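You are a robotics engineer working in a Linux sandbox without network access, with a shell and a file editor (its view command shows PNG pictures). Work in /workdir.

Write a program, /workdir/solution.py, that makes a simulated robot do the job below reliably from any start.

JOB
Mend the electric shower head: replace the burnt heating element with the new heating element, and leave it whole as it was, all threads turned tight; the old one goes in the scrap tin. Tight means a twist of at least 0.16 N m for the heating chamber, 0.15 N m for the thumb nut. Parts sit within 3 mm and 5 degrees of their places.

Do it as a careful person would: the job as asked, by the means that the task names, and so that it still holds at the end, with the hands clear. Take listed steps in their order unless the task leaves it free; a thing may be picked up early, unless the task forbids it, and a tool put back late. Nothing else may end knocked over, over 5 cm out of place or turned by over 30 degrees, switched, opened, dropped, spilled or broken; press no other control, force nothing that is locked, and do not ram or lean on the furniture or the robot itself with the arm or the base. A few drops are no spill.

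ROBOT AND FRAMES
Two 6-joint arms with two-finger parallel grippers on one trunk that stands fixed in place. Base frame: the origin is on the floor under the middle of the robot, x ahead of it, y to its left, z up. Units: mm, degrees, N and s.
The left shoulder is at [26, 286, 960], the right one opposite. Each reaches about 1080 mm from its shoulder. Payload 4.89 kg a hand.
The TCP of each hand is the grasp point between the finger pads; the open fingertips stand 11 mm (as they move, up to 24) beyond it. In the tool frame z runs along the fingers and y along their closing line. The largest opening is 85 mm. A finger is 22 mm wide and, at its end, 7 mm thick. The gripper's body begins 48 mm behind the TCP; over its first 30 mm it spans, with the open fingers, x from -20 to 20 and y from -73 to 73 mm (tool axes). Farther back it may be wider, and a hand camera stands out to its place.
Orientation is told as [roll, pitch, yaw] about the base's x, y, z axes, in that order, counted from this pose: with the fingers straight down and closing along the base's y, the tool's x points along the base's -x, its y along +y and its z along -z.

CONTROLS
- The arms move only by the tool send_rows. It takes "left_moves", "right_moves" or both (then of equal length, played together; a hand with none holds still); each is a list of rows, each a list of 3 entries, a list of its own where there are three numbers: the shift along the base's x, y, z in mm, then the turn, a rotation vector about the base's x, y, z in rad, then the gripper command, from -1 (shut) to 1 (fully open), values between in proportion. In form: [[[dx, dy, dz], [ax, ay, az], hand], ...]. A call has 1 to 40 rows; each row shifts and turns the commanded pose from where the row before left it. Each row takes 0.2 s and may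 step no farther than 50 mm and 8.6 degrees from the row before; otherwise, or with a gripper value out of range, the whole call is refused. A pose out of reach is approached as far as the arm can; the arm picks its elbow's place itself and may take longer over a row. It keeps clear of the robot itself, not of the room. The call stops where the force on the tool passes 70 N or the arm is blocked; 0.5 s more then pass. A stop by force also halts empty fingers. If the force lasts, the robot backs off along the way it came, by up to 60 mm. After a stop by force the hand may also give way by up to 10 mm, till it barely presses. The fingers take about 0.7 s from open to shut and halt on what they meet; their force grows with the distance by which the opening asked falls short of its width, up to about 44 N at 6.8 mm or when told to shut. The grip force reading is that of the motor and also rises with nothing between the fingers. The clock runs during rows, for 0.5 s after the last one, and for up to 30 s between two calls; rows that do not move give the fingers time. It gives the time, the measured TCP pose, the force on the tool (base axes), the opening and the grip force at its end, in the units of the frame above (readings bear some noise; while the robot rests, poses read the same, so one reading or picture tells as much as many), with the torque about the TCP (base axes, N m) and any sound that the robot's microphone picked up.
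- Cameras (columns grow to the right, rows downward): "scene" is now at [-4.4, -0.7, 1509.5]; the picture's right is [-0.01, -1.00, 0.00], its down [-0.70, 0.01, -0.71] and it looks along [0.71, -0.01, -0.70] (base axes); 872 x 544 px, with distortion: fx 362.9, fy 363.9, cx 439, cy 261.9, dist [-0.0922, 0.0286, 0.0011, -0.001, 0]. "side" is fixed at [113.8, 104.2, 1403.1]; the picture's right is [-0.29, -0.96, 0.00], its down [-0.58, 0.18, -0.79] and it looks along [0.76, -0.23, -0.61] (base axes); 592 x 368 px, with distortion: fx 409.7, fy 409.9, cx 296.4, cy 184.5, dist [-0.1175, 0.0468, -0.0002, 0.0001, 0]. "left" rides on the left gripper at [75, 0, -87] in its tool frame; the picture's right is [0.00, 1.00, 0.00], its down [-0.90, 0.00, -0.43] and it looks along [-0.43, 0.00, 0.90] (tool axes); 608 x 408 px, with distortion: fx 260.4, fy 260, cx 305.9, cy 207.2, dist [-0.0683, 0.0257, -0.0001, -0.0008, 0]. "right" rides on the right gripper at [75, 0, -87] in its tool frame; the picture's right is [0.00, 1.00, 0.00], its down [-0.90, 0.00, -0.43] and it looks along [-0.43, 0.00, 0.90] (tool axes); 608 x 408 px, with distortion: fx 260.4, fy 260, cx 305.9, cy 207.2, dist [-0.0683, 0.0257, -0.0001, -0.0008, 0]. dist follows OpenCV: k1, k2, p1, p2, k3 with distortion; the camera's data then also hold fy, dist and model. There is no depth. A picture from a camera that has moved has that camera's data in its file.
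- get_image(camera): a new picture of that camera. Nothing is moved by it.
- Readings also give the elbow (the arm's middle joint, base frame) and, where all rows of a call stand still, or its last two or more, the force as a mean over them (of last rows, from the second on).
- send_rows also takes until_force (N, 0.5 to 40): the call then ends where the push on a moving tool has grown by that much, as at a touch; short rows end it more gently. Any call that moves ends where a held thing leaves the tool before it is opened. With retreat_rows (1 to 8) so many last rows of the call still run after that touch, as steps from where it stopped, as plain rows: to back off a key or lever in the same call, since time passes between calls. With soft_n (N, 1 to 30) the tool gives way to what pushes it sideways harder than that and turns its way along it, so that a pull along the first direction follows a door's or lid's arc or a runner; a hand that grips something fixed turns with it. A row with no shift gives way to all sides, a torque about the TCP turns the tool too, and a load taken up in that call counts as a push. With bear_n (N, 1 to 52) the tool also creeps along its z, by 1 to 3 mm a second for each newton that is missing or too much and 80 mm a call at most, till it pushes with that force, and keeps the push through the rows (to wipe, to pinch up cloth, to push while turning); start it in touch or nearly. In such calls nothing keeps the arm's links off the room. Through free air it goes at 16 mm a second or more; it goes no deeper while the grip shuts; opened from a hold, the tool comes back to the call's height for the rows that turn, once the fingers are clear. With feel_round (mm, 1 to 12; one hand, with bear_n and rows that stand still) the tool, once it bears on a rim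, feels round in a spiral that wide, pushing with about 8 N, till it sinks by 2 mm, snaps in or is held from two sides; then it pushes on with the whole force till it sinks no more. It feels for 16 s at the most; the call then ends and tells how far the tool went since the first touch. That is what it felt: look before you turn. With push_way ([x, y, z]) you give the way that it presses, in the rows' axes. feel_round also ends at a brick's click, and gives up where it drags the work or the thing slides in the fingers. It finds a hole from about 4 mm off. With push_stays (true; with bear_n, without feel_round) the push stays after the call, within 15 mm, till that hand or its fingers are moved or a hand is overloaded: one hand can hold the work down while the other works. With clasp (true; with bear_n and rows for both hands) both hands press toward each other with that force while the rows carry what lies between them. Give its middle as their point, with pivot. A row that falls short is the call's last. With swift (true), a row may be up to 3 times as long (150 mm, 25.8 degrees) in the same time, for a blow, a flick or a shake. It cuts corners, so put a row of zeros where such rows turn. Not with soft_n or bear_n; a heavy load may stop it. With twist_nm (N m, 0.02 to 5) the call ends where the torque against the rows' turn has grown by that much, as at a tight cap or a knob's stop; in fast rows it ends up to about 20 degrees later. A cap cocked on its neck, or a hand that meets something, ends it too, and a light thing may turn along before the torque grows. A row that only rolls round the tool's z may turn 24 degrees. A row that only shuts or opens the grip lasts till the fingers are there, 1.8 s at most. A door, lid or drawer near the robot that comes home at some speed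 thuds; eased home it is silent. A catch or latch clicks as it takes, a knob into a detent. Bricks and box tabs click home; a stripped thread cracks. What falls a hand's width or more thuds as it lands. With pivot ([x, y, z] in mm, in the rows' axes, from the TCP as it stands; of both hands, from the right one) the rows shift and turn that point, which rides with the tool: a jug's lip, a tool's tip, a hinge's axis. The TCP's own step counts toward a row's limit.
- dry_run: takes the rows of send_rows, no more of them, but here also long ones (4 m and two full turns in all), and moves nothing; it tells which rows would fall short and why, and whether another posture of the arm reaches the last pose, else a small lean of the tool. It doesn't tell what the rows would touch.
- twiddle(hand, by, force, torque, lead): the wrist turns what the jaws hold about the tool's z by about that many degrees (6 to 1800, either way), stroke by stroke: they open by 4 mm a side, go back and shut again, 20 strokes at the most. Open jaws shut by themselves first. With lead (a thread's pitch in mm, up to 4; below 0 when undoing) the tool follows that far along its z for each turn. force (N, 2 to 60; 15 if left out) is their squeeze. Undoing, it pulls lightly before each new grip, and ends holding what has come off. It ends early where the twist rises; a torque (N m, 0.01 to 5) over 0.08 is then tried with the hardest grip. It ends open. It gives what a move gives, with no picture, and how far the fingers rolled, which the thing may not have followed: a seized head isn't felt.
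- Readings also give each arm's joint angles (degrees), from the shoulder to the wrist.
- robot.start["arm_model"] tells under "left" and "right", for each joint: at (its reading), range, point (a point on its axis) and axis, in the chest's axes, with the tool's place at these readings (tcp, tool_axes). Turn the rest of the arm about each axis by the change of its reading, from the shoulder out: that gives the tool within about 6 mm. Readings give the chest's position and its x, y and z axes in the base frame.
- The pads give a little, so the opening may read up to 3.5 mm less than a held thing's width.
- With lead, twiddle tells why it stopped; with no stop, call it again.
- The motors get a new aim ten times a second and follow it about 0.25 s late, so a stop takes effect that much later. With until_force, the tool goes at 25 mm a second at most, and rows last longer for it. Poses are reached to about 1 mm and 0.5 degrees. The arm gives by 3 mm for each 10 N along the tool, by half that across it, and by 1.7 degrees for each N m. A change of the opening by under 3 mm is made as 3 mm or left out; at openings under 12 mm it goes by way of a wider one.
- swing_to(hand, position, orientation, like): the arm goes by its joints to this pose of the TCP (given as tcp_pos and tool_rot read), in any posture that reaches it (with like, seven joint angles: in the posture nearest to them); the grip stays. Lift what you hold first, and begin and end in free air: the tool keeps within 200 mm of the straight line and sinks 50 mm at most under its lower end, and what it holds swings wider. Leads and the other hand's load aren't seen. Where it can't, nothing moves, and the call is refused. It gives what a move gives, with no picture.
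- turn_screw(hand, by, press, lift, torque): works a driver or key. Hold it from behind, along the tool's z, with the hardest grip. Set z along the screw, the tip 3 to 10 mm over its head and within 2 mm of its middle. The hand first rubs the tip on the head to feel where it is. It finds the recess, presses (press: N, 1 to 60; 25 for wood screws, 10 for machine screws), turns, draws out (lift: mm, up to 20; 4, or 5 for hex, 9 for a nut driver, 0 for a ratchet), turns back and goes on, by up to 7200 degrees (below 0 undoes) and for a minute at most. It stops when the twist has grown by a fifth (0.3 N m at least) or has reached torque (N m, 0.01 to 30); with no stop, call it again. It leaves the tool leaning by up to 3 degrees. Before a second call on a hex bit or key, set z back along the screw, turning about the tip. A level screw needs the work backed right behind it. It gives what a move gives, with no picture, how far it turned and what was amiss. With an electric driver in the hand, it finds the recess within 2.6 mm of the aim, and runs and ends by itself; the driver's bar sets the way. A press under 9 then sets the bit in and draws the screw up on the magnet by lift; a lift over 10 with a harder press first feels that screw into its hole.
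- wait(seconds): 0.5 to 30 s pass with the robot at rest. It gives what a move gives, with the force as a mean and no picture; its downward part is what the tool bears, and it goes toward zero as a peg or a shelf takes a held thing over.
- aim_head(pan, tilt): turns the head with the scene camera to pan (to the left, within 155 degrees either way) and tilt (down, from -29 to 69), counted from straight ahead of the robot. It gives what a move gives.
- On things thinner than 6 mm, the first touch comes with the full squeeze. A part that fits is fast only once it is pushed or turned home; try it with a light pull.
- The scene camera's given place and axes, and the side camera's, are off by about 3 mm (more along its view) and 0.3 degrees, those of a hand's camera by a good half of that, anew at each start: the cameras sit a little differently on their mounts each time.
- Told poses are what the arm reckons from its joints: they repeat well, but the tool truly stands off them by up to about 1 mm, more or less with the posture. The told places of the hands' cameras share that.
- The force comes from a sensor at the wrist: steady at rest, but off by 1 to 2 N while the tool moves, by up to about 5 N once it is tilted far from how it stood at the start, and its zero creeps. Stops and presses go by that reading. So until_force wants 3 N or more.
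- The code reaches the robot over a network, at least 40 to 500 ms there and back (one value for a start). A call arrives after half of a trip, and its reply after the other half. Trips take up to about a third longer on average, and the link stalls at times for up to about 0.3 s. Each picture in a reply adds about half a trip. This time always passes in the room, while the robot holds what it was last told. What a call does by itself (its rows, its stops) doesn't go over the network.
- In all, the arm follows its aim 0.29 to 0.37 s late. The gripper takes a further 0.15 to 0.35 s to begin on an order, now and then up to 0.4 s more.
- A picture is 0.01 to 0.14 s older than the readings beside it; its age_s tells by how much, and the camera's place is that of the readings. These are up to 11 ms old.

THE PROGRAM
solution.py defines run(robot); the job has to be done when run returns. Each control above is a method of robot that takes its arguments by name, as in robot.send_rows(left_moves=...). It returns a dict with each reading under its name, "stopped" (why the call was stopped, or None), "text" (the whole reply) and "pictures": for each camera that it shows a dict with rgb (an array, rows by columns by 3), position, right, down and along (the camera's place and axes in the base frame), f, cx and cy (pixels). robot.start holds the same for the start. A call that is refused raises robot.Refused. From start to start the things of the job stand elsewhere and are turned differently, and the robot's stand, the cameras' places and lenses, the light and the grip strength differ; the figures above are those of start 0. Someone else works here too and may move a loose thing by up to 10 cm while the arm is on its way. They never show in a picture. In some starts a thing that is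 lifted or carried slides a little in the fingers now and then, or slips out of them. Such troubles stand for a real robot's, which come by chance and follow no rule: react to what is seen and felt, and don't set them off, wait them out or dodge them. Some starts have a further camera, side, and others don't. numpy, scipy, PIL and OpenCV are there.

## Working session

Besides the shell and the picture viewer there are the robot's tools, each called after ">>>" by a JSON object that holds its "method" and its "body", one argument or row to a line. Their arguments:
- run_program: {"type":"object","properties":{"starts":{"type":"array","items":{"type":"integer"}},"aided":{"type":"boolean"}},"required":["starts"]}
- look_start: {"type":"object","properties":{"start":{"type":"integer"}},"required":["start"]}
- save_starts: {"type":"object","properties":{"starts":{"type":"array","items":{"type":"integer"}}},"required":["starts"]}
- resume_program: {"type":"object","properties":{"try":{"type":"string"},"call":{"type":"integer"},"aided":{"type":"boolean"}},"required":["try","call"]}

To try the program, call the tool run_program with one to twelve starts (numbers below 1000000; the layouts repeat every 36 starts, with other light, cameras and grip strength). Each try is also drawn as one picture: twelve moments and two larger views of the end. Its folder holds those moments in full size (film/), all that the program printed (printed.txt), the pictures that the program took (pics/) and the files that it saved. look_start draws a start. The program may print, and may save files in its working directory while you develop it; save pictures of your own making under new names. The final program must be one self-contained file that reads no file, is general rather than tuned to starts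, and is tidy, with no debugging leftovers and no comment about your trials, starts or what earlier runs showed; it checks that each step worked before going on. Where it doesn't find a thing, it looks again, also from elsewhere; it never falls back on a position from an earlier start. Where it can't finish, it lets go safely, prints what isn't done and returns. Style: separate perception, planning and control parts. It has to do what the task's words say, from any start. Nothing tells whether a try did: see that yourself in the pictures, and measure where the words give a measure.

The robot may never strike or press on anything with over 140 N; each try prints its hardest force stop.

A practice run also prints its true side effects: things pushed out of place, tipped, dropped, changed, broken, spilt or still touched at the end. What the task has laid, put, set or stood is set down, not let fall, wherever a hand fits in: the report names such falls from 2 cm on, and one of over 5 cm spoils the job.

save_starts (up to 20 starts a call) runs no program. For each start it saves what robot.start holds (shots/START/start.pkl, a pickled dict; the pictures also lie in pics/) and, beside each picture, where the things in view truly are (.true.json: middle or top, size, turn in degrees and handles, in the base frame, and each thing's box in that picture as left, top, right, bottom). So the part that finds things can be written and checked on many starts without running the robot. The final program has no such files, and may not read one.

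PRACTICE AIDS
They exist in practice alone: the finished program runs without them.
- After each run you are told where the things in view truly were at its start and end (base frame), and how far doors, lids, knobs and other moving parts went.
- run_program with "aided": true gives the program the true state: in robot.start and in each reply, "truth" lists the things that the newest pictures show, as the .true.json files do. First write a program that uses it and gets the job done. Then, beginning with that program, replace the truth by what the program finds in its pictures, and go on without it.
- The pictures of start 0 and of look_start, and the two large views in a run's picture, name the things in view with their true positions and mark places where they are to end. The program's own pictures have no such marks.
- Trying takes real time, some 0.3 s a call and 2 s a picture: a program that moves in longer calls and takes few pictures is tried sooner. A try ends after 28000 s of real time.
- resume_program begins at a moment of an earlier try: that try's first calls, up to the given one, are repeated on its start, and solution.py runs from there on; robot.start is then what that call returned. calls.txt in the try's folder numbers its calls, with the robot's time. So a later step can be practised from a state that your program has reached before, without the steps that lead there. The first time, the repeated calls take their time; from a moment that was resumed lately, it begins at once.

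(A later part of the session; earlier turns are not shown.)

```bash
cd /workdir && cat src/10_base.py src/20_things.py
```

```text
"""Mend the electric shower head: swap its burnt heating element for the new one.

The left hand holds the shower head by its inlet pipe. The right hand unscrews the thumb nut, lays
the loose parts out on the table, unscrews the heating chamber, swaps the elements and builds the
head up again. Units are mm, degrees, N and N m, in the robot's base frame.

Parts of this file: geometry, the things of the job, perception, planning, control, the job.
"""
from contextlib import suppress
from copy import copy
from dataclasses import dataclass, field, replace
from functools import partial
from itertools import chain, product

import cv2
import numpy as np
from scipy import ndimage
from scipy.optimize import least_squares
from scipy.spatial.distance import cdist
from scipy.spatial.transform import Rotation

# ======================================================================================
# Geometry
# ======================================================================================

UP = np.array([0.0, 0.0, 1.0])
LEFTWARD = np.array([0.0, 1.0, 0.0])
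FINGERS_DOWN = np.diag([-1.0, 1.0, -1.0])
FINGER_WIDTH = 22.0
WRIST_RANGE = 166.0     # how far the last joint is turned either way


def turn(axis, degrees):
    """Rotation matrix about an axis."""
    axis = np.asarray(axis, float)
    return Rotation.from_rotvec(axis / np.linalg.norm(axis) * np.radians(degrees)).as_matrix()


def tool_axes(yaw, pitch=0.0, roll=0.0):
    """The tool's x, y and z axes (as columns) for an orientation as the robot tells it."""
    return Rotation.from_euler("xyz", [roll, pitch, yaw], degrees=True).as_matrix() @ FINGERS_DOWN


def heading(degrees):
    """Level unit vector (x, y)."""
    return np.array([np.cos(np.radians(degrees)), np.sin(np.radians(degrees))])


def bearing(vector):
    return float(np.degrees(np.arctan2(vector[1], vector[0])))


def wrap(degrees, period=360.0):
    return (degrees + period / 2) % period - period / 2


def at(xy, z):
    return np.array([xy[0], xy[1], z], float)


def distance(a, b):
    """Distance as seen from above."""
    return float(np.hypot(a[0] - b[0], a[1] - b[1]))


def ring(radius, z, count=24):
    angles = np.linspace(0, 2 * np.pi, count, endpoint=False)
    return np.stack([radius * np.cos(angles), radius * np.sin(angles), np.full(count, float(z))], 1)


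def grid(centre, half_x, half_y, step):
    x, y = np.meshgrid(np.arange(-half_x, half_x + 1e-6, step), np.arange(-half_y, half_y + 1e-6, step), indexing="ij")
    return np.stack([x + centre[0], y + centre[1]], -1)


def finger_reach(opening):
    """How far the fingertips stand beyond the TCP: they swing forward as they shut."""
    return float(np.sqrt(57.0 ** 2 - (opening / 2 - 5.4) ** 2) - 32.3)


@dataclass(frozen=True, eq=False)
class Pose:
    """Where the TCP is, and the tool's axes (as columns)."""
    position: np.ndarray
    axes: np.ndarray

    @classmethod
    def upright(cls, xy, z, yaw):
        return cls(at(xy, z), tool_axes(yaw))

    @property
    def yaw(self):
        return bearing(self.axes[:, 1]) - 90.0

    def point(self, local):
        return self.position + np.asarray(local, float) @ self.axes.T

    def local(self, point):
        return (point - self.position) @ self.axes

    def carrying(self, pose):
        """A pose that is given in this one's frame."""
        return Pose(self.point(pose.position), self.axes @ pose.axes)

    def shifted(self, shift):
        return Pose(self.position + shift, self.axes)

    def raised(self, height):
        return self.shifted(UP * height)

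    def at_least(self, z):
        """Raised to a level, unless it is higher."""
        return self.raised(max(z - self.position[2], 0.0))

    def advanced(self, length):
        """Shifted along the fingers."""
        return self.shifted(self.axes[:, 2] * length)

    def turned(self, axis, degrees, pivot):
        rotation = turn(axis, degrees)
        return Pose(pivot + rotation @ (self.position - pivot), rotation @ self.axes)


class Failure(Exception):
    """The job cannot be finished."""


class Setback(Exception):
    """Something was not as expected, and the step has to be tried afresh."""


class Blocked(Setback):
    """A hand did not get where it should."""


# ======================================================================================
# The things of the job
# ======================================================================================

TABLE_Z = 740.0
PIPE_HEIGHT, PIPE_RADIUS, PIPE_START, PIPE_END = 28.0, 10.5, 64.0, 106.0
PIPE_GRIP, PIPE_OPENING = 84.0, 40.0
BODY_RADIUS, BODY_HEIGHT = 50.0, 50.0
STUD_RADIUS, STUD_TOP = 4.0, 116.0
SOCKET_TOP, RING_TOP = 22.0, 26.0
FACE_ROOF, FACE_TOP = 32.0, 86.0    # depth of the spray face's hollow, and the height of its top when it is fitted
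BLOCK_SIDE, BLOCK_BASE, BLOCK_STEP, BLOCK_TOP, ELEMENT_IN_BLOCK = 69.5, 8.0, 44.0, 20.0, 9.0
TIN_LENGTH, TIN_WIDTH, TIN_RIM, TIN_FLOOR = 120.0, 90.0, 32.0, 3.5
CLUTTER_HEIGHT = 90.0
LEAFLET_AREA, LEAFLET_HEIGHT, LEAFLET_SLOPE = 200.0 ** 2, 275.0, 2.0     # it leans away from its front edge
STANDING, LYING, UPSIDE_DOWN = 0, 90, 180       # the tilts with which a part can rest


@dataclass(frozen=True)
class Part:
    """A round part of the shower head. Heights are counted from its own foot."""
    name: str
    steps: tuple            # its outline, as (radius, from height, to height) of stacked cylinders
    seat: float             # height of its foot over the table when it is fitted
    width: float            # diameter where the fingers take it
    tips: float             # height of the fingertips when they hold it
    squeeze: float = 0.0    # opening asked of the fingers while they hold it
    pitch: float = 0.0      # of its thread
    thread: float = 0.0     # how far it rises before it leaves its thread
    pace: float = 0.0       # how far it is screwed on in one row
    least_twist: float = 0.0
    twist: float = 0.0      # what it is tightened to
    stands: bool = True     # on its own foot

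    @property
    def radius(self):
        return max(step[0] for step in self.steps)

    @property
    def height(self):
        return max(step[2] for step in self.steps)

    @property
    def hang(self):
        """How far its foot is beyond the TCP when it is held."""
        return self.tips + finger_reach(self.width)

    @property
    def strokes(self):
        """How many strokes of the wrist are ample for its thread."""
        return int(self.thread / self.pitch * 180 / WRIST_RANGE) + 5

    def resting(self, tilt):
        """Its pose in the frame of a spot on which it rests with some tilt."""
        radius, low, high = max(self.steps)
        foot = {STANDING: (0, 0, 0), LYING: (-(low + high) / 2, 0, radius), UPSIDE_DOWN: (0, 0, self.height)}[tilt]
        return Pose(np.array(foot, float), turn(LEFTWARD, tilt))

    def pose_on(self, spot):
        return spot.pose.carrying(self.resting(spot.tilt))


NUT = Part("thumb nut", ((12.8, 0, 14),), seat=106, width=25.3, tips=2.0,
           pitch=1.25, thread=8.0, pace=14.0, least_twist=0.15, twist=0.24)
SEAL = Part("seal ring", ((11.4, 0, 8),), seat=98, width=22.9, tips=2.0, squeeze=18.0)
FACE = Part("spray face", ((50, 0, 18), (47.5, 18, 36), (14.3, 36, 48)), seat=50, width=28.7, tips=38.5)
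SIEVE = Part("sieve disc", ((32, 0, 3), (10.8, 3, 14)), seat=70, width=21.5, tips=5.5)
CHAMBER = Part("heating chamber", ((24, 0, 58), (STUD_RADIUS, 58, 104)), seat=12, width=47.5, tips=44.0,
               pitch=3.0, thread=6.0, pace=9.0, least_twist=0.16, twist=0.25)
OLD = Part("burnt heating element", ((7, 0, 9), (12.4, 9, 53)), seat=13, width=24.8, tips=38.0, stands=False)
NEW = replace(OLD, name="new heating element")
PARTS = (NUT, SEAL, FACE, SIEVE, CHAMBER, OLD, NEW)
RINGS = (NUT, SEAL)     # both their ends look alike
RING_LEAN = -60.0       # of fingers that take a ring from its edge and stand it up, with the camera uppermost


@dataclass(eq=False)
class Spot:
    """Where a thing is on the table, and how it is turned."""
    xy: np.ndarray
    yaw: float = 0.0
    tilt: int = STANDING
    base: float = 0.0       # the height of what it has come to rest on, if that is not the table itself

    @property
    def pose(self):
        return Pose(at(self.xy, TABLE_Z + self.base), turn(UP, self.yaw))

    def point(self, along, across, height):
        return self.pose.point((along, across, height))

    def carries(self, pose, other):
        """What becomes of a pose that goes along with the thing to another spot."""
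        return pose.turned(UP, other.yaw - self.yaw, self.pose.position).shifted(at(other.xy - self.xy, 0))

    def move_to(self, other):
        """Take another's place. Returns how far a point a hand's width from the middle has come by that, at most."""
        shift = distance(self.xy, other.xy) + abs(wrap(other.yaw - self.yaw))
        self.xy, self.yaw = other.xy, other.yaw
        return shift


@dataclass(eq=False)
class Grasp:
    """How a part sits in the fingers, with its foot at a point of the tool's frame."""
    part: Part
    foot: np.ndarray
    lean: float = 0.0       # how far the fingers point ahead of straight down while the part is upright
    spin: float = 0.0       # the part's yaw less the tool's

    @classmethod
    def planned(cls, part, lean=0.0):
        """Upright fingers take a part in their middle, leaning ones nearer to their lower corner."""
        corner = min(FINGER_WIDTH / 2 * abs(np.sin(np.radians(lean))), 0.6 * part.height)
        from_tips = (5.0 * np.sign(lean), 0.0, part.tips + corner)
        return cls(part, UP * finger_reach(part.width) + turn(LEFTWARD, lean) @ from_tips, lean)

    def taken(self, tool, pose):
        """As it has come out for a part in a pose. The fingers centre it along their closing line only."""
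        return replace(self, foot=tool.local(pose.position) * (1, 0, 1), spin=pose.yaw - tool.yaw)

    @property
    def in_hand(self):
        """The part's pose in the tool's frame."""
        return Pose(self.foot, turn(LEFTWARD, self.lean) @ FINGERS_DOWN)

    def pose(self, tool):
        """The part's own pose, for a pose of the tool."""
        return tool.carrying(self.in_hand)

    def around(self, pose, yaw):
        """The tool's pose, with some yaw, that holds the part in a pose."""
        axes = pose.axes @ turn(UP, bearing(at(heading(yaw + 90), 0) @ pose.axes) - 90) @ self.in_hand.axes.T
        return Pose(pose.position - axes @ self.foot, axes)

    @property
    def lays(self):
        """Whether the part is set down on its edge, because the hand would meet the table if it were stood up."""
        return self.part in RINGS and not RING_LEAN <= self.lean < 45

    def spot(self, xy, yaw):
        """How the part rests once the tool has set it down with some yaw."""
        return Spot(xy, yaw + 180 * (self.lean < 0), LYING) if self.lays else Spot(xy, yaw + self.spin)

    def over(self, xy, height, yaw):
        """The tool's pose, with some yaw, that holds the part so high over a place on the table."""
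        return self.around(self.part.pose_on(self.spot(xy, yaw)).raised(height), yaw)

    def balls(self):
        """Balls (x, y, z, radius in the tool's frame) that cover the part."""
        balls = []
        for radius, low, high in self.part.steps:
            size = min(radius, 8.0)
            for height in np.linspace(low + size, max(high - size, low + size), 1 + int((high - low) / 16)):
                balls += [(*centre, size + 1.0) for centre in self.in_hand.point(ring(radius - size, height, 1 + int(radius / 3)))]
        return np.array(balls)


@dataclass(eq=False)
class Layout:
    """All that is known of the table and the things on it. The head's yaw is the way its pipe points."""
    table: object = None
    head: Spot = None
    block: Spot = None
    tin: Spot = None
    fitted: list = field(default_factory=lambda: [OLD, CHAMBER, SIEVE, FACE, SEAL, NUT])
    laid: dict = field(default_factory=dict)
    in_block: list = field(default_factory=lambda: [NEW])
    in_tin: list = field(default_factory=list)

    @property
    def head_top(self):
        return max([BODY_HEIGHT] + [part.seat + part.height for part in self.fitted])

    @property
    def tallest(self):
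        """The height of the tallest thing that can be shifted on the table."""
        return max([self.head_top, ELEMENT_IN_BLOCK + NEW.height] + [part.height for part in self.laid])

    def has(self, part):
        """Whether it is known where a part rests."""
        return any(part in place for place in (self.fitted, self.laid, self.in_block, self.in_tin))

    def pose_of(self, part):
        """Of a part that is in the head, in the block or on the table."""
        if part in self.fitted:
            return self.head.pose.raised(part.seat)
        if part in self.in_block:
            return self.block.pose.raised(ELEMENT_IN_BLOCK)
        return part.pose_on(self.laid[part])

    def take(self, part):
        """Note that a part has been taken from where it rested."""
        self.laid.pop(part, None)
        for parts in (self.fitted, self.in_block):
            if part in parts:
                parts.remove(part)

    def map_clutter(self):
        self.table.sort_out([(self.head.xy, 125), (self.block.xy, 65), (self.tin.xy, 100)])

    def places(self, but=None):
        """Where the things stand that have been found."""
        return [spot.xy for spot in (self.head, self.block, self.tin, *self.laid.values()) if spot and spot is not but]

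    def obstacles(self, but=()):
        return np.concatenate([self.posts(but), self.table.clutter])

    def posts(self, but=()):
        """Upright cylinders (x, y, radius, top) that cover the things of the job, but for those named."""
        def stack(xy, foot, part):
            return [(*xy, radius, TABLE_Z + foot + high) for radius, _, high in part.steps if part not in but]

        def post(spot, along, across, radius, height):
            return (*spot.point(along, across, 0)[:2], radius, TABLE_Z + height)

        posts = []
        if "head" not in but:
            posts += [post(self.head, 0, 0, BODY_RADIUS, BODY_HEIGHT), post(self.head, -60, 0, 16, 36)]
            posts += [post(self.head, along, 0, 14, PIPE_HEIGHT + 13) for along in (56, 70, 84, 98) if "pipe" not in but]
            for part in self.fitted:
                posts += stack(self.head.xy, part.seat, part)
        for part, spot in self.laid.items():
            if spot.tilt != LYING:
                posts += stack(spot.xy, spot.base, part)
            elif part not in but:
                posts += [(*part.pose_on(spot).point(UP * z)[:2], radius + 2, TABLE_Z + part.radius + radius)
                          for radius, low, high in part.steps for z in np.linspace(low, high, 7)[1::2]]
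        posts += [post(self.block, 0, 0, BLOCK_SIDE * 0.71, BLOCK_BASE), post(self.block, 0, 0, BLOCK_STEP * 0.71, BLOCK_TOP)]
        for part in self.in_block:
            posts += stack(self.block.xy, ELEMENT_IN_BLOCK, part)
        for side in (-0.5, 0.5):
            for share in np.linspace(-0.5, 0.5, 15):
                posts += [post(self.tin, share * TIN_LENGTH, side * TIN_WIDTH, 3, TIN_RIM),
                          post(self.tin, side * TIN_LENGTH, share * TIN_WIDTH, 3, TIN_RIM)]
        return np.array(posts)
```

```bash
cd /workdir && cat src/30_see.py src/33_shape.py
```

```text
# ======================================================================================
# Perception
# ======================================================================================

FAINT_EDGE = 0.014      # change of colour for each pixel that grain and noise stay under


def ramp(values, low, high):
    """0 at low and 1 at high, whichever of them is the larger."""
    return np.clip((values - low) / (high - low), 0.0, 1.0)


class View:
    """One picture with its camera, its colours and the pixels that the robot itself hides."""

    def __init__(self, picture, arms, hand=None):
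        """arms maps each hand to (pose, opening, ball centres, ball radii); hand is the one it rides on."""
        self.rgb = np.asarray(picture["rgb"], np.float32) / 255
        self.focal = np.array([picture["f"], picture.get("fy", picture["f"])])
        self.middle = np.array([picture["cx"], picture["cy"]])
        self.dist = np.array(picture.get("dist", np.zeros(5)), float)
        self.told_position = np.array(picture["position"], float)
        self.told_axes = np.array([picture["right"], picture["down"], picture["along"]], float).T
        self.position, self.axes = self.told_position, self.told_axes
        self.arms, self.hand = arms, hand
        self.tool = arms[hand][0] if hand else None
        self.in_the_way = ()
        self._maps = {}

    def correct(self, mount):
        """Apply the error of the camera's mount: a shift and a rotation vector in the tool's axes."""
        self.position = self.told_position + self.tool.axes @ mount[:3]
        self.axes = Rotation.from_rotvec(self.tool.axes @ mount[3:]).as_matrix() @ self.told_axes
        return self

    def _masked_anew(self, **changes):
        view = copy(self)
        vars(view).update(changes, _maps={name: image for name, image in self._maps.items() if name != "clear"})
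        return view

    def close_up(self):
        """The view of what the hand holds, which the other arm does not hide."""
        return self._masked_anew(arms={self.hand: self.arms[self.hand]})

    def past(self, grasp):
        """The view of what lies beyond a held part."""
        pose = grasp.pose(self.tool)
        return self._masked_anew(in_the_way=[pose.point(np.concatenate([ring(radius + 1, low), ring(radius + 1, high)]))
                                             for radius, low, high in grasp.part.steps])

    def between(self, posts):
        """The view of what is neither behind some upright cylinders (x, y, radius, top) nor in the fingers' blur."""
        solids = [np.concatenate([ring(radius + 1.5, z) for z in (TABLE_Z, top)]) + (x, y, 0) for x, y, radius, top in posts]
        fingers = [self.tool.point(corners) for corners in gripper_solids(self.arms[self.hand][1] - 5)]
        return self._masked_anew(in_the_way=solids + fingers)

    def pixel_size(self, point):
        return float(np.linalg.norm(point - self.position) / self.focal[0])

    def in_picture(self, point, margin):
        """Whether a point is in the field of view, or within some mm of it."""
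        return bool(np.all(np.abs(self.project(point) - self.middle) < self.middle + margin / self.pixel_size(point)))

    def project(self, points):
        """Pixels of points; those far outside the field of view come out far outside the picture."""
        local = (np.asarray(points, float) - self.position) @ self.axes
        depth = np.maximum(local[..., 2], 1e-3)
        x, y = local[..., 0] / depth, local[..., 1] / depth
        r2 = np.minimum(x * x + y * y, 3.0)
        k1, k2, p1, p2, k3 = self.dist
        gain = 1 + r2 * (k1 + r2 * (k2 + r2 * k3))
        x, y = np.clip(x, -9, 9), np.clip(y, -9, 9)
        bent = np.stack([x * gain + 2 * p1 * x * y + p2 * (r2 + 2 * x * x),
                         y * gain + p1 * (r2 + 2 * y * y) + 2 * p2 * x * y], -1)
        return bent * self.focal + self.middle

    def rays(self, pixels):
        matrix = np.array([[self.focal[0], 0, self.middle[0]], [0, self.focal[1], self.middle[1]], [0, 0, 1]])
        flat = cv2.undistortPointsIter(np.asarray(pixels, float).reshape(-1, 1, 2), matrix, self.dist,
                                       None, None, (3, 30, 1e-7)).reshape(-1, 2)
        return np.column_stack([flat, np.ones(len(flat))]) @ self.axes.T

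    def on_level(self, pixels, z):
        """Where the rays of these pixels meet the level z."""
        rays = self.rays(pixels)
        return self.position + rays * ((z - self.position[2]) / rays[:, 2:])

    @staticmethod
    def read(image, pixels):
        """Values of an image between its pixels; zero outside it."""
        shape = pixels.shape[:-1]
        flat = pixels.reshape(-1, 2).astype(np.float32)
        flat = np.concatenate([flat, np.zeros((1024 - len(flat) % 1024, 2), np.float32)]).reshape(-1, 1024, 2)
        values = cv2.remap(image, flat, None, cv2.INTER_LINEAR, borderMode=cv2.BORDER_CONSTANT)
        return values.reshape((-1,) + image.shape[2:])[:int(np.prod(shape))].reshape(shape + image.shape[2:])

    def map(self, name):
        """An image that tells for each pixel how far it is 'clear' of the robot or of some colour, or its 'slant'."""
        if name not in self._maps:
            self._maps.update({"clear": self._clear, "slant": self._slant}.get(name, self._colours)())
        return self._maps[name]

    def _slant(self):
        """The way in which the colour changes, as a vector of twice the angle that is short where it is faint."""
        smooth = cv2.GaussianBlur(np.sqrt(self.rgb + 0.02), (0, 0), 0.7)
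        dx, dy = (cv2.Sobel(smooth, -1, *order, scale=1 / 8) for order in ((1, 0), (0, 1)))
        xx, yy, xy = (cv2.GaussianBlur((a * b).sum(2), (0, 0), 0.8) for a, b in ((dx, dx), (dy, dy), (dx, dy)))
        return dict(slant=np.dstack([xx - yy, 2 * xy]) / (xx + yy + FAINT_EDGE ** 2)[..., None])

    def edges_near(self, pixels, normals, reach):
        """Along each normal, the offset of the sharpest change of colour within reach, and how plain it is."""
        offsets = np.arange(-reach - 1.0, reach + 1.01, 0.25)
        across = pixels[:, None] + normals[:, None] * offsets[:, None]
        along = normals[:, None, ::-1] * (1, -1)
        colours = np.mean([self.read(self.rgb, across + along * side) for side in (-1.0, 0.0, 1.0)], 0)
        change = np.linalg.norm(ndimage.gaussian_filter1d(colours, 2.2, axis=1, order=1, mode="nearest"), axis=2) * 4
        peaks = (change[:, 1:-1] > change[:, :-2]) & (change[:, 1:-1] >= change[:, 2:]) & (np.abs(offsets[1:-1]) <= reach)
        best = np.argmax(peaks * change[:, 1:-1] * np.exp(-(offsets[1:-1] / reach) ** 2), 1)
        rows = np.arange(len(best))
        before, top, after = (change[rows, best + step] for step in range(3))
        between = 0.125 * (after - before) / np.maximum(2 * top - before - after, 1e-9)
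        plain = peaks[rows, best] * ramp(top, FAINT_EDGE, 4 * FAINT_EDGE) * (self.read(self.map("clear"), pixels) > 0.99)
        return offsets[best + 1] + np.clip(between, -0.25, 0.25), plain

    def _colours(self):
        hue, sat, val = cv2.split(cv2.cvtColor(cv2.GaussianBlur(self.rgb, (0, 0), 0.7), cv2.COLOR_RGB2HSV))
        hue = wrap(hue - 90) + 90

        def hues(low, high, soft):
            return ramp(hue, low - soft, low) * ramp(hue, high + soft, high)

        # Cameras differ in their colour cast, so wood is told by the tint that most of the tan pixels have.
        # Where it is overexposed, it turns pale and yellow.
        tan = hues(24.5, 46, 3) * ramp(sat, 0.18, 0.27) * ramp(sat, 0.74, 0.64) * self.map("clear") > 0.5
        wood_hue, wood_sat = (np.median(hue[tan]), np.median(sat[tan])) if tan.mean() > 0.05 else (31.0, 0.45)
        tint = sat / wood_sat / (1 - 0.5 * ramp(val, 0.94, 1.0))
        maps = dict(
            wood=hues(min(wood_hue - 6, 26), 61, 3) * ramp(tint, 0.58, 0.72) * ramp(sat, 0.76, 0.66) * ramp(val, 0.15, 0.28),
            floor=hues(13, 22, 3) * ramp(sat, 0.55, 0.68),
            red=hues(-12, 10, 5) * ramp(sat, 0.30, 0.48) * ramp(val, 0.06, 0.14))
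        return {name: image.astype(np.float32) for name, image in maps.items()}

    def _clear(self):
        clear = np.ones(self.rgb.shape[:2], np.uint8)
        solids = list(self.in_the_way)
        for hand, (pose, opening, centres, radii) in self.arms.items():
            if hand == self.hand:
                solids += [pose.point(corners) for corners in gripper_solids(opening)]
            else:
                solids += [self._outline(centre, radius + 3) for centre, radius in zip(centres, radii)]
        for points in solids:
            points = points[(points - self.position) @ self.axes[:, 2] > 5]
            if len(points) > 2:
                cv2.fillConvexPoly(clear, cv2.convexHull(np.round(self.project(points)).astype(np.int32)), 0)
        return dict(clear=cv2.erode(clear, np.ones((5, 5)), borderValue=0).astype(np.float32))

    def _outline(self, centre, radius):
        sight = centre - self.position
        across = np.linalg.svd(sight[None])[2][1:]
        return centre + ring(radius * 1.08, 0, 12)[:, :2] @ across


def gripper_solids(opening):
    """Corners (tool frame) of convex pieces that cover the gripper as its own camera sees it."""
    half, tip = opening / 2, finger_reach(opening)

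    def plate(outline, x=11.0):
        return np.array([(x, y, z) for y, z in outline], float)

    pad = [(y, z) for y in (half, half + 7.5) for z in (tip - 3, tip - 38)]
    heel = [(half + 6, tip - 11), (half + 11.5, tip - 13), (half + 15, tip - 45), (half, tip - 45)]
    links = [(half - 1, tip - 42), (half + 32, tip - 44), (half + 34, tip - 52), (max(63, half + 34), -62), (min(half - 2, 16), -62)]
    fingers = [np.concatenate([plate(pad), plate(pad, -9.0)]), plate(heel), plate(links)]
    return [plate(product((-30, 30), (-52, -66)))] + [piece * (1, side, 1) for piece in fingers for side in (1, -1)]


@dataclass(frozen=True, eq=False)
class Turned:
    """A round piece. Its profile of (radius, height) goes up the outside and inward over the top."""
    profile: tuple
    place: Pose = Pose(np.zeros(3), np.eye(3))

    def lifted(self, height):
        return Turned(self.profile, self.place.raised(height))

    def strokes(self, eye):
        """Short pieces (n by 2 by 3) of the rims and outlines that show from there."""
        profile, eye = np.array(self.profile, float), self.place.local(eye)
        runs = np.diff(profile, axis=0)
        normals = runs[:, ::-1] * (1, -1) / np.linalg.norm(runs, axis=1, keepdims=True)
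        toward, far, strokes = np.arctan2(eye[1], eye[0]), np.hypot(*eye[:2]), []

        def spot(radius, z, angle):
            return np.stack(np.broadcast_arrays(radius * np.cos(toward + angle), radius * np.sin(toward + angle), z), -1)

        for (radius, z), below, above in zip(profile[1:], normals, normals[1:]):
            angles = np.linspace(0, 2 * np.pi, int(14 + 1.6 * radius), endpoint=False)
            lower, upper = (n[0] * (far * np.cos(angles) - radius) + n[1] * (eye[2] - z) > 0 for n in (below, above))
            convex = below[0] * above[1] > below[1] * above[0]
            shown = convex & ((lower != upper) | (lower & upper & (below @ above < 0.6)))
            strokes.append(spot(radius, z, angles[shown, None] + (-0.02, 0.02)))
        for start, run, normal in zip(profile, runs, normals):
            cosine = (start[0] - normal[1] * (eye[2] - start[1]) / max(normal[0], 1e-6)) / max(far, 1e-6)
            count = int(np.linalg.norm(run) / 4)
            if normal[0] > 0.3 and abs(cosine) < 1 and count:
                points = start + run * ((np.arange(count)[:, None, None] + [[0.45], [0.55]]) / count)
                strokes += [spot(points[..., 0], points[..., 1], side * np.arccos(cosine)) for side in (-1, 1)]
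        return self.place.point(np.concatenate(strokes))

    def hides(self, points, eye):
        """Which of some points lie behind this piece."""
        points, eye = self.place.local(points), self.place.local(eye)
        hidden = np.zeros(len(points), bool)
        for start, end in zip(self.profile, self.profile[1:]):
            for radius, z in np.linspace(start, end, 2 + int((end[1] - start[1]) / 5)) if end[1] > start[1] else ():
                share = (z - points[:, 2]) / (eye[2] - points[:, 2])
                crossing = points[:, :2] + share[:, None] * (eye[:2] - points[:, :2])
                hidden |= (share > 1e-3) & (share < 1) & (np.linalg.norm(crossing, axis=1) < radius - 0.4)
        return hidden


@dataclass(frozen=True, eq=False)
class Oblong:
    """A level rectangular edge without its corners. With a depth, the lower edges of its near sides show too."""
    length: float
    width: float
    z: float
    corner: float = 1.5
    depth: float = 0.0

    def strokes(self, eye):
        strokes = []
        for axis, side in product((0, 1), (-1, 1)):
            aside, half = np.roll((self.length / 2, self.width / 2), axis)
            heights = [self.z] + [self.z - self.depth] * bool(self.depth and side * eye[axis] > aside + 0.1 * eye[2])
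            for z, along in product(heights, np.linspace(self.corner - half, half - self.corner, int(3 + half / 3))):
                strokes.append([(*np.roll((side * aside, along + step), axis), z) for step in (-0.2, 0.2)])
        return np.array(strokes)

    def hides(self, points, eye):
        return np.zeros(len(points), bool)


@dataclass(frozen=True, eq=False)
class Shape:
    """How a thing looks: its pieces, the hindmost first, and pieces in front of them whose edges do not count."""
    pieces: tuple
    screens: tuple = ()
    period: float = 0.0     # the turn after which it looks the same again, unless it is round
    like: float = 0.48      # least share of its edges that a picture of the thing bears out

    def strokes(self, view, pose):
        """Short pieces of the edges that a view shows of the thing in a pose, in the thing's own frame."""
        eye, strokes = pose.local(view.position), np.zeros((0, 2, 3))
        for piece in self.pieces + self.screens:
            if piece not in self.screens:
                strokes = np.concatenate([strokes, piece.strokes(eye)])
            strokes = strokes[~piece.hides(strokes.mean(1), eye)]
        return strokes


def drum(radius, low, high, hole=0.0):
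    return Turned(((0, low), (radius, low), (radius, high), (hole, high)) + (((hole, high - 3),) if hole else ()))


def on_its_side(part):
    """The shiny nut mirrors the table. The borders between its uppermost facets show more plainly than its outline."""
    wall = [(radius - 0.2, z) for radius, low, high in part.steps for z in (low, high)]
    body = Turned(((0, 0), *wall, (0, part.height)), part.resting(LYING))
    if part is NUT:
        facets = [Oblong(part.height, width, 2 * part.radius - sag, 2.0) for width, sag in ((4, 0.2), (9, 0.8), (14, 2.1))]
        return Shape((body, *facets), period=180, like=0.38)
    return Shape((body,), period=180 if part in RINGS else 360)


PIPE = Turned(((PIPE_RADIUS, PIPE_START), (PIPE_RADIUS, PIPE_END), (0, PIPE_END)), Pose(UP * PIPE_HEIGHT, turn(LEFTWARD, 90)))
BODY_WALL = ((0, 0), (44, 0), (49.7, 12), (50.3, 26), (50.3, BODY_HEIGHT))
FACE_WALL = ((48.8, 18), (47.1, 35.6), (0, 35.6))
FACE_HUB = drum(14.3, 36, 47.8, 4.7)
ELEMENT = (drum(12.1, 9, 41), drum(12.15, 41, 53))
SHAPES = {
    NUT: Shape((drum(13.05, 0, 14, 4.5),)),
    SEAL: Shape((drum(11.4, 0, 8, 4.8),)),
    FACE: Shape((Turned(((0, 0), (50.2, 0)) + FACE_WALL), FACE_HUB)),
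    SIEVE: Shape((drum(32, 0, 2.6), drum(11, 2.6, 14, 4.8))),
    CHAMBER: Shape((drum(23.9, 0, 58), drum(3.8, 58, 103.5))),
    OLD: Shape(ELEMENT), NEW: Shape(ELEMENT)}
SEATED_SHAPES = {**SHAPES, FACE: Shape((Turned(FACE_WALL), FACE_HUB))}
LYING_SHAPES = {part: on_its_side(part) for part in (*RINGS, CHAMBER, OLD, NEW)}
SPARE = Shape(tuple(piece.lifted(ELEMENT_IN_BLOCK) for piece in ELEMENT))
BLOCK = Shape((Oblong(BLOCK_SIDE, BLOCK_SIDE, BLOCK_BASE), Oblong(BLOCK_STEP, BLOCK_STEP, BLOCK_TOP)) + SPARE.pieces, period=90)
SLOT = Shape((Oblong(15.5, 9.3, BLOCK_TOP),), period=180)
TIN = Shape((Oblong(TIN_LENGTH - 1, TIN_WIDTH - 1, TIN_RIM, corner=12, depth=TIN_RIM - 1),), period=180)


def part_shape(part, tilt):
    return (LYING_SHAPES if tilt == LYING else SHAPES)[part]


def head_shape(fitted):
    """The shower head, without its pipe, with some of its parts on it."""
    def on_seat(part, count=None):
        return tuple(piece.lifted(part.seat) for piece in SHAPES[part].pieces[:count] if part in fitted)

    if FACE in fitted:
        wall = BODY_WALL + tuple((radius, z + FACE.seat) for radius, z in FACE_WALL)
        pieces = (Turned(wall), FACE_HUB.lifted(FACE.seat)) + on_seat(SEAL) + on_seat(NUT)
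    else:
        pieces = (Turned(BODY_WALL + ((46.8, BODY_HEIGHT), (46.8, BODY_HEIGHT - 5))),)
        if CHAMBER in fitted:
            pieces += on_seat(CHAMBER, 1) + on_seat(SIEVE)
        else:
            pieces += (drum(19.5, RING_TOP - 12, RING_TOP, 15.5),) + on_seat(OLD) + on_seat(NEW)
    if CHAMBER in fitted and NUT not in fitted:
        pieces += (drum(3.8, max([SIEVE.seat] + [part.seat + part.height for part in fitted if part is not CHAMBER]), STUD_TOP - 0.5),)
    return Shape(pieces)
```

```bash
cd /workdir && cat src/35_find.py src/38_table.py src/40_kin.py
```

```text
TILE = 60.0         # side of the squares in which the table is searched


def normals_of(ends):
    """Unit normals of strokes that are given by the pixels of their ends."""
    normals = (ends[:, 1] - ends[:, 0])[:, ::-1] * (1, -1)
    return normals / np.maximum(np.linalg.norm(normals, axis=1, keepdims=True), 1e-9)


def edge_scores(view, shape, pose, shifts=np.zeros((1, 3)), most=1000, in_sight=0.35):
    """For each shift of a pose, the share of the shape's edges that a view bears out."""
    strokes = pose.point(shape.strokes(view, pose))
    strokes = strokes[::1 + len(strokes) // most]
    x, y = normals_of(view.project(strokes)).T
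    pixels = view.project(strokes.mean(1) + shifts[:, None])
    clear = view.read(view.map("clear"), pixels)
    agreement = np.sum(view.read(view.map("slant"), pixels) * np.stack([x * x - y * y, 2 * x * y], 1), -1)
    return (clear * agreement).sum(1) / np.maximum(clear.sum(1), max(in_sight * len(strokes), 18))


def fit_edges(views, shape, place, guess, spread, reaches=(2.5, 1.5)):
    """The values, near a guess, for which the shape's edges lie best on those seen; place(values, view) is its pose."""
    values = guess = np.array(guess, float)
    for reach in reaches:
        seen = []
        for view in views:
            pose = place(values, view)
            strokes = shape.strokes(view, pose)
            ends = view.project(pose.point(strokes))
            normals = normals_of(ends)
            offsets, plain = view.edges_near(ends.mean(1), normals, reach)
            seen.append((view, strokes.mean(1), ends.mean(1) + normals * offsets[:, None], normals * plain[:, None]))

        def misfit(trial):
            misses = [np.sum((view.project(place(trial, view).point(points)) - pixels) * normals, 1)
                      for view, points, pixels, normals in seen]
            misses = np.concatenate(misses) / 0.4
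            return np.concatenate([misses / (1 + misses ** 2) ** 0.4, (trial - guess) / spread])

        values = least_squares(misfit, values, x_scale=spread, xtol=1e-6, ftol=1e-5).x
    return values


def fit_spot(view, shape, spot, spread=(4.0, 4.0, 4.0)):
    def trial(values):
        return replace(spot, xy=values[:2], yaw=values[2])

    return trial(fit_edges([view], shape, lambda values, _: trial(values).pose, [*spot.xy, spot.yaw], spread))


def level(places):
    return np.insert(np.reshape(places, (-1, 2)), 2, 0, axis=1)


def match(view, shape, guess, in_sight=0.35):
    """The shape's best fit to a view within a few pixels of a guess, however it is turned, as (score, spot)."""
    pixel = view.pixel_size(guess.point(0, 0, 30))
    shifts = level(grid((0, 0), 6 + 2 * pixel, 6 + 2 * pixel, 1.3 * pixel))
    yaws = guess.yaw + np.arange(-shape.period / 2, shape.period / 2 or 1, 2.5 * pixel + 1)
    scores = np.array([edge_scores(view, shape, replace(guess, yaw=yaw).pose, shifts, 300, in_sight) for yaw in yaws])
    best_yaw, best_shift = np.unravel_index(np.argmax(scores), scores.shape)
    spot = fit_spot(view, shape, replace(guess, xy=guess.xy + shifts[best_shift, :2], yaw=yaws[best_yaw]))
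    return edge_scores(view, shape, spot.pose, in_sight=in_sight)[0], spot


def red_patch_scores(view, places):
    """For each place, how far a view shows a red patch of the tin's size there."""
    def share(*rings):
        points = np.concatenate([ring(radius, TABLE_Z + z, 12) for radius, z in rings])
        return view.read(view.map("red"), view.project(level(places)[:, None] + points)).mean(1)

    return share((20, TIN_RIM), (40, TIN_RIM), (54, TIN_RIM)) - share((85, 10))


def likely_places(view, shape, tiles, count=4):
    """The places in some square tiles of the table, none close to another, where a view is most like a shape."""
    sought = SPARE if shape is BLOCK else shape
    yaws = range(0, 180, 15) if sought.period else [0]
    places, scores, found = [np.zeros((0, 2))], [np.zeros(0)], []
    for middle in tiles:
        if view.in_picture(at(middle, TABLE_Z), TILE):
            step = 4.0 if shape is TIN else 1.6 * view.pixel_size(at(middle, TABLE_Z + 30))
            shifts = level(grid((0, 0), TILE / 2, TILE / 2, step))
            places.append(middle + shifts[:, :2])
            scores.append(red_patch_scores(view, places[-1]) if shape is TIN else
                          np.max([edge_scores(view, sought, Spot(middle, yaw).pose, shifts, 90, 0.6) for yaw in yaws], 0))
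    places, scores = np.concatenate(places), np.concatenate(scores)
    while len(found) < count and scores.max(initial=0) > 0.1:
        found.append(places[np.argmax(scores)])
        scores[np.linalg.norm(places - found[-1], axis=1) < 15] = 0
    return found


def find_near(view, shape, guess):
    """Where a thing is, if that is within a few mm of a guess, else None."""
    score, spot = match(view, shape, guess)
    return spot if score > shape.like else None


def find_within(views, shape, tiles, others=()):
    """Where a thing is in some tiles of the table, but not at other things' places; None if it is not seen."""
    found = []
    for view in views:
        matches = [match(view, shape, Spot(xy), 0.6) for xy in likely_places(view, shape, tiles)
                   if all(distance(xy, other) > 25 for other in others)]
        found += [(score, spot, view) for score, spot in matches if score > shape.like - 0.04]

    def support(spot):
        return sum(max([score - 0.35 for score, each, seen_in in found if seen_in is view and distance(each.xy, spot.xy) < 50],
                       default=0) for view in views)

    def worth(entry):
        score, spot, view = entry
        return support(spot) + score - 0.05 * view.pixel_size(spot.point(0, 0, 0))

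    return max(found, key=worth)[1] if found else None


def stands_out(view, shape, pose):
    """By how much there is more bare wood round a shape than within it."""
    outline = view.project(pose.point(shape.strokes(view, pose).mean(1)))
    middle, hull = outline.mean(0), cv2.convexHull(outline.astype(np.float32))[:, 0]

    def share(pixels, of_wood):
        clear, wood = view.read(view.map("clear"), pixels), view.read(view.map("wood"), pixels)
        return clear @ (wood if of_wood else 1 - wood) / max(clear.sum(), 0.3 * len(pixels))

    return share(middle + 1.4 * (hull - middle), True) + share(middle + 0.6 * (outline - middle), False) - 1


def find_part(view, part, tiles):
    """Where a part stands or lies in some tiles of the table; None if it is not plainly seen."""
    found = []
    for tilt in [STANDING] * part.stands + [LYING] * (part in LYING_SHAPES):
        shape = part_shape(part, tilt)
        for score, spot in (match(view, shape, Spot(xy), 0.6) for xy in likely_places(view, shape, tiles)):
            contrast = stands_out(view, shape, spot.pose)
            if score > shape.like and contrast > 0.5:
                found.append((score + contrast / 2, replace(spot, tilt=tilt)))
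    return max(found, key=lambda pair: pair[0])[1] if found else None


def find_on_face(view, part, head):
    """Where a small part stands on the fitted spray face, turned toward its hub; None if it is not seen there."""
    shifts = grid((0, 0), 44, 44, 1.0).reshape(-1, 2)
    shifts = shifts[np.abs(np.linalg.norm(shifts, axis=1) - 34) < 11]
    best = shifts[np.argmax(edge_scores(view, SHAPES[part], Spot(head.xy, base=FACE_TOP).pose, level(shifts), 90, 0.6))]
    return find_near(view, SHAPES[part], Spot(head.xy + best, bearing(best), base=FACE_TOP))


def with_pipe(fitted):
    return Shape((PIPE,) + head_shape(fitted).pieces)


def find_pipe(view, head, fitted):
    """The head's place with the way its pipe points, or None if the pipe is not seen."""
    shape = Shape((PIPE,), screens=head_shape(fitted).pieces[:1])
    yaws = np.arange(-180.0, 180.0, 1.5)
    scores = [edge_scores(view, shape, Spot(head.xy, yaw).pose, in_sight=0.6)[0] for yaw in yaws]
    return fit_spot(view, with_pipe(fitted), Spot(head.xy, yaws[np.argmax(scores)])) if max(scores) > shape.like else None


def find_head(view, tiles, fitted):
    """Where the head is in some tiles of the table, if it is seen there with its pipe."""
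    spot = find_within([view], head_shape(fitted), tiles)
    return spot and find_pipe(view, spot, fitted)


def calibrate(views, head, fitted):
    """From views of the head from all round: its place, and the error of the hand camera's mount."""
    def place(values, view):
        view.correct(values[3:])
        return Spot(values[:2], values[2]).pose

    values = fit_edges(views, with_pipe(fitted), place, [*head.xy, head.yaw] + [0.0] * 6,
                       np.array([5, 5, 5, 1.6, 1.6, 2.5, 0.003, 0.003, 0.003]), reaches=(4.0, 2.5, 1.5, 1.5))
    return Spot(values[:2], values[2]), values[3:]


def find_shift(view, shape, pose, lowest, highest):
    """How a shape is shifted from a pose, or None if it is not seen there.

    One picture hardly tells a shift up or down from one away from the camera, and only the first is likely."""
    rises = np.arange(lowest, highest + 0.1, 0.5)
    scores = edge_scores(view, shape, pose, rises[:, None] * UP) - 0.004 * np.abs(rises)
    shift = fit_edges([view], shape, lambda shift, _: pose.shifted(shift), UP * rises[np.argmax(scores)], np.array([0.2, 0.2, 2.5]))
    return shift if shift[2] > lowest - 1 and edge_scores(view, shape, pose.shifted(shift))[0] > 0.75 * shape.like else None


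def find_held(view, grasp):
    """How a part sits in the fingers now, given how it sat before, or None if it is not seen there."""
    shift = find_shift(view.close_up(), SHAPES[grasp.part], grasp.pose(view.tool), -12.0, 12.0)
    return None if shift is None else replace(grasp, foot=grasp.foot + shift @ view.tool.axes)


def find_seated(view, head, part):
    """How far over its seat in the head a part is, or None if it is not seen there."""
    shift = find_shift(view, SEATED_SHAPES[part], head.pose.raised(part.seat), -3.0, 14.0)
    return None if shift is None else float(shift[2])


def lies_in_tin(view, tin):
    """Whether something that is not red covers as much of the tin's floor as a heating element does."""
    cells = grid((0, 0), TIN_LENGTH / 2 - 6, TIN_WIDTH / 2 - 6, 1.0)
    low, high = (view.project(tin.pose.point(np.insert(cells, 2, z, axis=2))) for z in (15.0, TIN_RIM))
    behind_wall = cv2.convexHull(high.reshape(-1, 2).astype(np.float32))
    inside = np.zeros(view.rgb.shape[:2], np.float32)
    cv2.fillConvexPoly(inside, np.round(behind_wall).astype(np.int32), 1.0)
    covered = view.read(inside * view.map("clear") * (1 - view.map("red")), low) > 0.6
    return bool(ndimage.binary_opening(covered, iterations=3).sum() > OLD.width * OLD.height / 2)

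EDGE_BLUR = 40.0    # how far the table's edge may be from where it is made out


def depth_behind_front(cells):
    """How far each cell of a patch lies behind the longest of its sides that face the robot."""
    hull = cv2.approxPolyDP(cv2.convexHull(cells.astype(np.float32)), 20.0, True)[:, 0]
    sides = np.roll(hull, -1, 0) - hull
    inward = sides[:, ::-1] * (-1, 1) / np.linalg.norm(sides, axis=1, keepdims=True)
    front = np.argmax(np.linalg.norm(sides, axis=1) * (np.sum(inward * hull, 1) > 0))
    return np.maximum((cells - hull[front]) @ inward[front], 0)


def stretches(share, least):
    """The cells where some share is over a limit, but for specks and thin strips, as labelled stretches."""
    return ndimage.label(ndimage.binary_opening(ndimage.uniform_filter(share, 3) > least, iterations=2))[0]


class TableMap:
    """Where the table is bare, and where something tall stands on it."""
    STEP = 5.0
    CELLS = grid((725, -175), 525, 975, STEP)

    def __init__(self):
        self.seen, self.wood, self.floor = np.zeros((3, *self.CELLS.shape[:2]))
        self.bare = self.hull = self.top = self.room = None
        self.clutter = np.zeros((0, 4))

    def add(self, views):
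        """Take in what some views show. The table's top is the hull of the largest stretch of wood, less the floor."""
        for view in views:
            pixels = view.project(np.dstack([self.CELLS, np.full(self.wood.shape, TABLE_Z)]))
            seen = view.read(view.map("clear"), pixels)
            self.seen += seen
            self.wood += view.read(view.map("wood"), pixels) * seen
            self.floor += view.read(view.map("floor"), pixels) * seen
        wood, floor = stretches(self.wood / (self.seen + 0.3), 0.42), stretches(self.floor / (self.seen + 0.3), 0.3)
        if not wood.any():
            raise Failure("the table is not in sight")
        self.bare = wood == 1 + np.argmax(np.bincount(wood.ravel())[1:])
        corners = cv2.convexHull(np.argwhere(self.bare)[:, ::-1].astype(np.int32))
        self.hull = cv2.fillConvexPoly(np.zeros(self.bare.shape, np.uint8), corners, 1) > 0
        self.top = self.bare | self.hull & ~np.isin(floor, floor[~self.hull & (floor > 0)])

    def depth_in(self, region):
        return ndimage.distance_transform_edt(region) * self.STEP

    def sort_out(self, known):
        """Note as clutter (x, y, radius, top) what covers the table, but for known (xy, radius) things."""
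        covered = self.top & ~self.bare & (self.wood + self.floor <= 0.6 * self.seen)     # wood in deep shadow looks like floor
        for xy, radius in known:
            covered &= np.linalg.norm(self.CELLS - xy, axis=2) > radius
        covered = ndimage.binary_opening(covered, iterations=2)
        self.room = self.depth_in(self.top & ~covered)
        inland = covered & (self.depth_in(self.top) > EDGE_BLUR)
        labels, count = ndimage.label(covered & (self.depth_in(~inland) < EDGE_BLUR))
        posts = [np.zeros((0, 4))]
        for label in range(1, count + 1):
            patch = labels == label
            cells = self.CELLS[::3, ::3][patch[::3, ::3]]
            heights = np.full(len(cells), CLUTTER_HEIGHT)
            if patch.sum() * self.STEP ** 2 > LEAFLET_AREA:
                heights = np.minimum(heights + LEAFLET_SLOPE * depth_behind_front(cells), LEAFLET_HEIGHT)
            posts.append(np.column_stack([cells, np.full(len(cells), 12.0), TABLE_Z + heights]))
        self.clutter = np.concatenate(posts)

    def room_at(self, places):
        """Distance from each place to the table's edge or to clutter."""
        index = (np.reshape(places, (-1, 2)) - self.CELLS[0, 0]) / self.STEP
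        return ndimage.map_coordinates(self.room, index.T, order=1)

    def tiles(self, side=TILE):
        """The middles of square tiles that cover the table, but for its very edge."""
        every = slice(None, None, int(side / self.STEP))
        return self.CELLS[every, every][ndimage.binary_erosion(self.hull, iterations=6)[every, every]]

# ======================================================================================
# Planning
# ======================================================================================

HEADROOM = 16.0     # kept between a hand, or what it holds, and a thing that it passes over
AMPLE = 50.0        # a gap so wide that a wider one is no better
CARRY_HEIGHT = STUD_TOP + HEADROOM + 4      # at which a held part's foot passes over all things
LIFTS = (0.0, 20.0, 45.0, 85.0, CARRY_HEIGHT)       # at which a part's way up from the table is checked
AT_EASE = np.array([4, 4, 14, 4, 4, 3])     # left of each joint's range in a pose that is aimed for
IN_PASSING = AT_EASE / 2
LINK_RADIUS = 46.0      # of the forearm and the wrist


class Kinematics:
    """Closed-form model of one arm, in its elbow-up posture, and the balls that fill its shape."""

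    def __init__(self, start, hand):
        model = start["arm_model"][hand]
        points = np.array(model["point"], float)
        axes = np.array(model["axis"], float)
        self.side = 1.0 if hand == "right" else -1.0
        self.shoulder = points[0] + np.array(start["chest position"])
        across = axes[1]
        flat = points - np.outer(points @ across, across)
        tool_z = axes[6] * self.side
        self.upper = np.linalg.norm(flat[3] - flat[1])
        self.fore = np.linalg.norm(flat[4] - flat[3])
        self.wrist = abs((points[6] - points[5]) @ axes[5])
        self.flange = (np.array(model["tcp"]) - points[5]) @ tool_z
        self.offset = (points[5] - points[0]) @ across
        self.limits = np.array(model["range"], float)[[0, 1, 3, 4, 5, 6]]
        self.limits[4] = (18, 162)      # beyond these, two axes of the wrist come into line

    def solve(self, positions, axes):
        """Joint angles (n by 6) and the arm's joints in space for n poses; NaN where out of reach."""
        positions, axes = np.reshape(positions, (-1, 3)), np.reshape(axes, (-1, 3, 3))
        tool_x, tool_z = axes[:, :, 0], axes[:, :, 2]
        centre = positions - self.flange * tool_z
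        rel = centre - self.shoulder
        with np.errstate(invalid="ignore", divide="ignore"):
            swing = np.arctan2(rel[:, 1], rel[:, 0]) - np.arcsin(self.offset / np.hypot(rel[:, 0], rel[:, 1]))
            out = np.stack([np.cos(swing), np.sin(swing), 0 * swing], 1)
            across = np.cross(UP, out)
            link = np.cross(tool_z, across)
            link /= np.linalg.norm(link, axis=1, keepdims=True)
            knee = centre - self.wrist * link
            far, high = np.sum((knee - self.shoulder) * out, 1), knee[:, 2] - self.shoulder[2]
            bend = np.arccos((far ** 2 + high ** 2 - self.upper ** 2 - self.fore ** 2) / (2 * self.upper * self.fore))
            lift = np.arctan2(far, high) - np.arctan2(self.fore * np.sin(bend), self.upper + self.fore * np.cos(bend))
            nod = lift + bend - np.arctan2(-link[:, 2], np.sum(link * out, 1))
            lean = np.arccos(self.side * np.sum(tool_z * across, 1))
        roll = self.side * np.arctan2(np.sum(np.cross(-link, tool_x) * tool_z, 1), -np.sum(link * tool_x, 1))
        angles = np.degrees(np.stack([self.side * swing, lift, bend, nod, lean, roll], 1))
        elbow = self.shoulder + self.upper * (np.sin(lift)[:, None] * out + np.cos(lift)[:, None] * UP)
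        return angles, dict(across=across * self.side, elbow=elbow, knee=knee, link=link, centre=centre)

    def reaches(self, positions, axes, spare=AT_EASE):
        """Whether each pose is reached with every joint so far short of its end."""
        angles, _ = self.solve(positions, axes)
        with np.errstate(invalid="ignore"):
            return np.all((angles > self.limits[:, 0] + spare) & (angles < self.limits[:, 1] - spare), 1)

    def drawn_in(self, pose):
        """A pose shifted level toward the shoulder till it is reached; unchanged if that does not help."""
        shifts = np.outer(np.arange(0, 300, 4), at(heading(bearing(self.shoulder - pose.position)), 0))
        return pose.shifted(shifts[np.argmax(self.reaches(pose.position + shifts, [pose.axes] * len(shifts)))])

    def wrist_angle(self, pose):
        """The last joint's angle, counted as a turn about the tool's z."""
        return float(self.solve(pose.position, pose.axes)[0][0, 5] * self.side)

    def glide(self, start, goal, step):
        """Poses at even steps from one pose to another, rolling the way round that the last joint allows."""
        normal = np.cross(start.axes[:, 2], goal.axes[:, 2])
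        angle = np.arctan2(np.linalg.norm(normal), start.axes[:, 2] @ goal.axes[:, 2])
        swing = normal / max(np.linalg.norm(normal), 1e-9) * angle
        roll = bearing((start.axes.T @ Rotation.from_rotvec(-swing).as_matrix() @ goal.axes)[:, 0])
        roll += 360 * np.round(np.nan_to_num(self.wrist_angle(goal) - self.wrist_angle(start) - roll) / 360)
        shift = goal.position - start.position
        count = int(np.ceil(max(np.linalg.norm(shift) / step, np.hypot(np.degrees(angle), roll) / 8.3, 1)))
        return [Pose(start.position + shift * share,
                     Rotation.from_rotvec(swing * share).as_matrix() @ start.axes @ turn(UP, roll * share))
                for share in np.arange(1, count + 1) / count]

    def balls(self, positions, axes, opening, grasp=None):
        """Centres (n by m by 3) and radii (m) of balls that cover the arm, its hand and what it holds."""
        positions, axes = np.reshape(positions, (-1, 3)), np.reshape(axes, (-1, 3, 3))
        _, j = self.solve(positions, axes)
        tool_z, across = axes[:, :, 2], j["across"]
        links = [(self.shoulder + 138 * across, j["elbow"] + 138 * across, 62, 8),
                 (j["elbow"] + 150 * across, j["elbow"] - 20 * across, 84, 4),
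                 (j["elbow"] + 7 * across, j["knee"] - 127 * across, LINK_RADIUS, 10),
                 (j["knee"] - 145 * across, j["knee"], LINK_RADIUS, 5),
                 (j["knee"] - 25 * j["link"], j["centre"], LINK_RADIUS, 4),
                 (j["centre"] - 25 * tool_z, j["centre"] + 95 * tool_z, LINK_RADIUS, 4)]
        centres = [a + (b - a) * t for a, b, _, n in links for t in np.linspace(0, 1, n)]
        radii = [r for _, _, r, n in links for _ in range(n)]
        hand = np.concatenate([hand_balls(opening), grasp.balls()]) if grasp else hand_balls(opening)
        in_space = positions[:, None] + np.einsum("nij,mj->nmi", axes, hand[:, :3])
        return np.concatenate([np.stack(centres, 1), in_space], 1), np.concatenate([radii, hand[:, 3]])


def hand_balls(opening):
    """Balls (x, y, z, radius in the tool's frame) that cover the gripper and its camera."""
    half, tip = opening / 2, finger_reach(opening)
    balls = [(0, 0, -118, 42), (0, 0, -92, 40), (0, 0, -72, 28), (52, 0, -112, 20), (78, 0, -96, 24),
             (-42, -10, -118, 20), (-42, 10, -118, 20), (-42, -10, -98, 20), (-42, 10, -98, 20)]
    for side in (-1, 1):
        balls += [(x, side * (half + 4), tip - z, 7) for x in (-6, 6) for z in (6, 18, 30)]
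        balls += [(x, side * (half + 12), tip - 48, 14) for x in (-7, 7)]
        balls += [(0, side * (half * 0.5 + 36), -42, 17), (0, side * (half * 0.25 + 44), -68, 19)]
    return np.array(balls, float)
```

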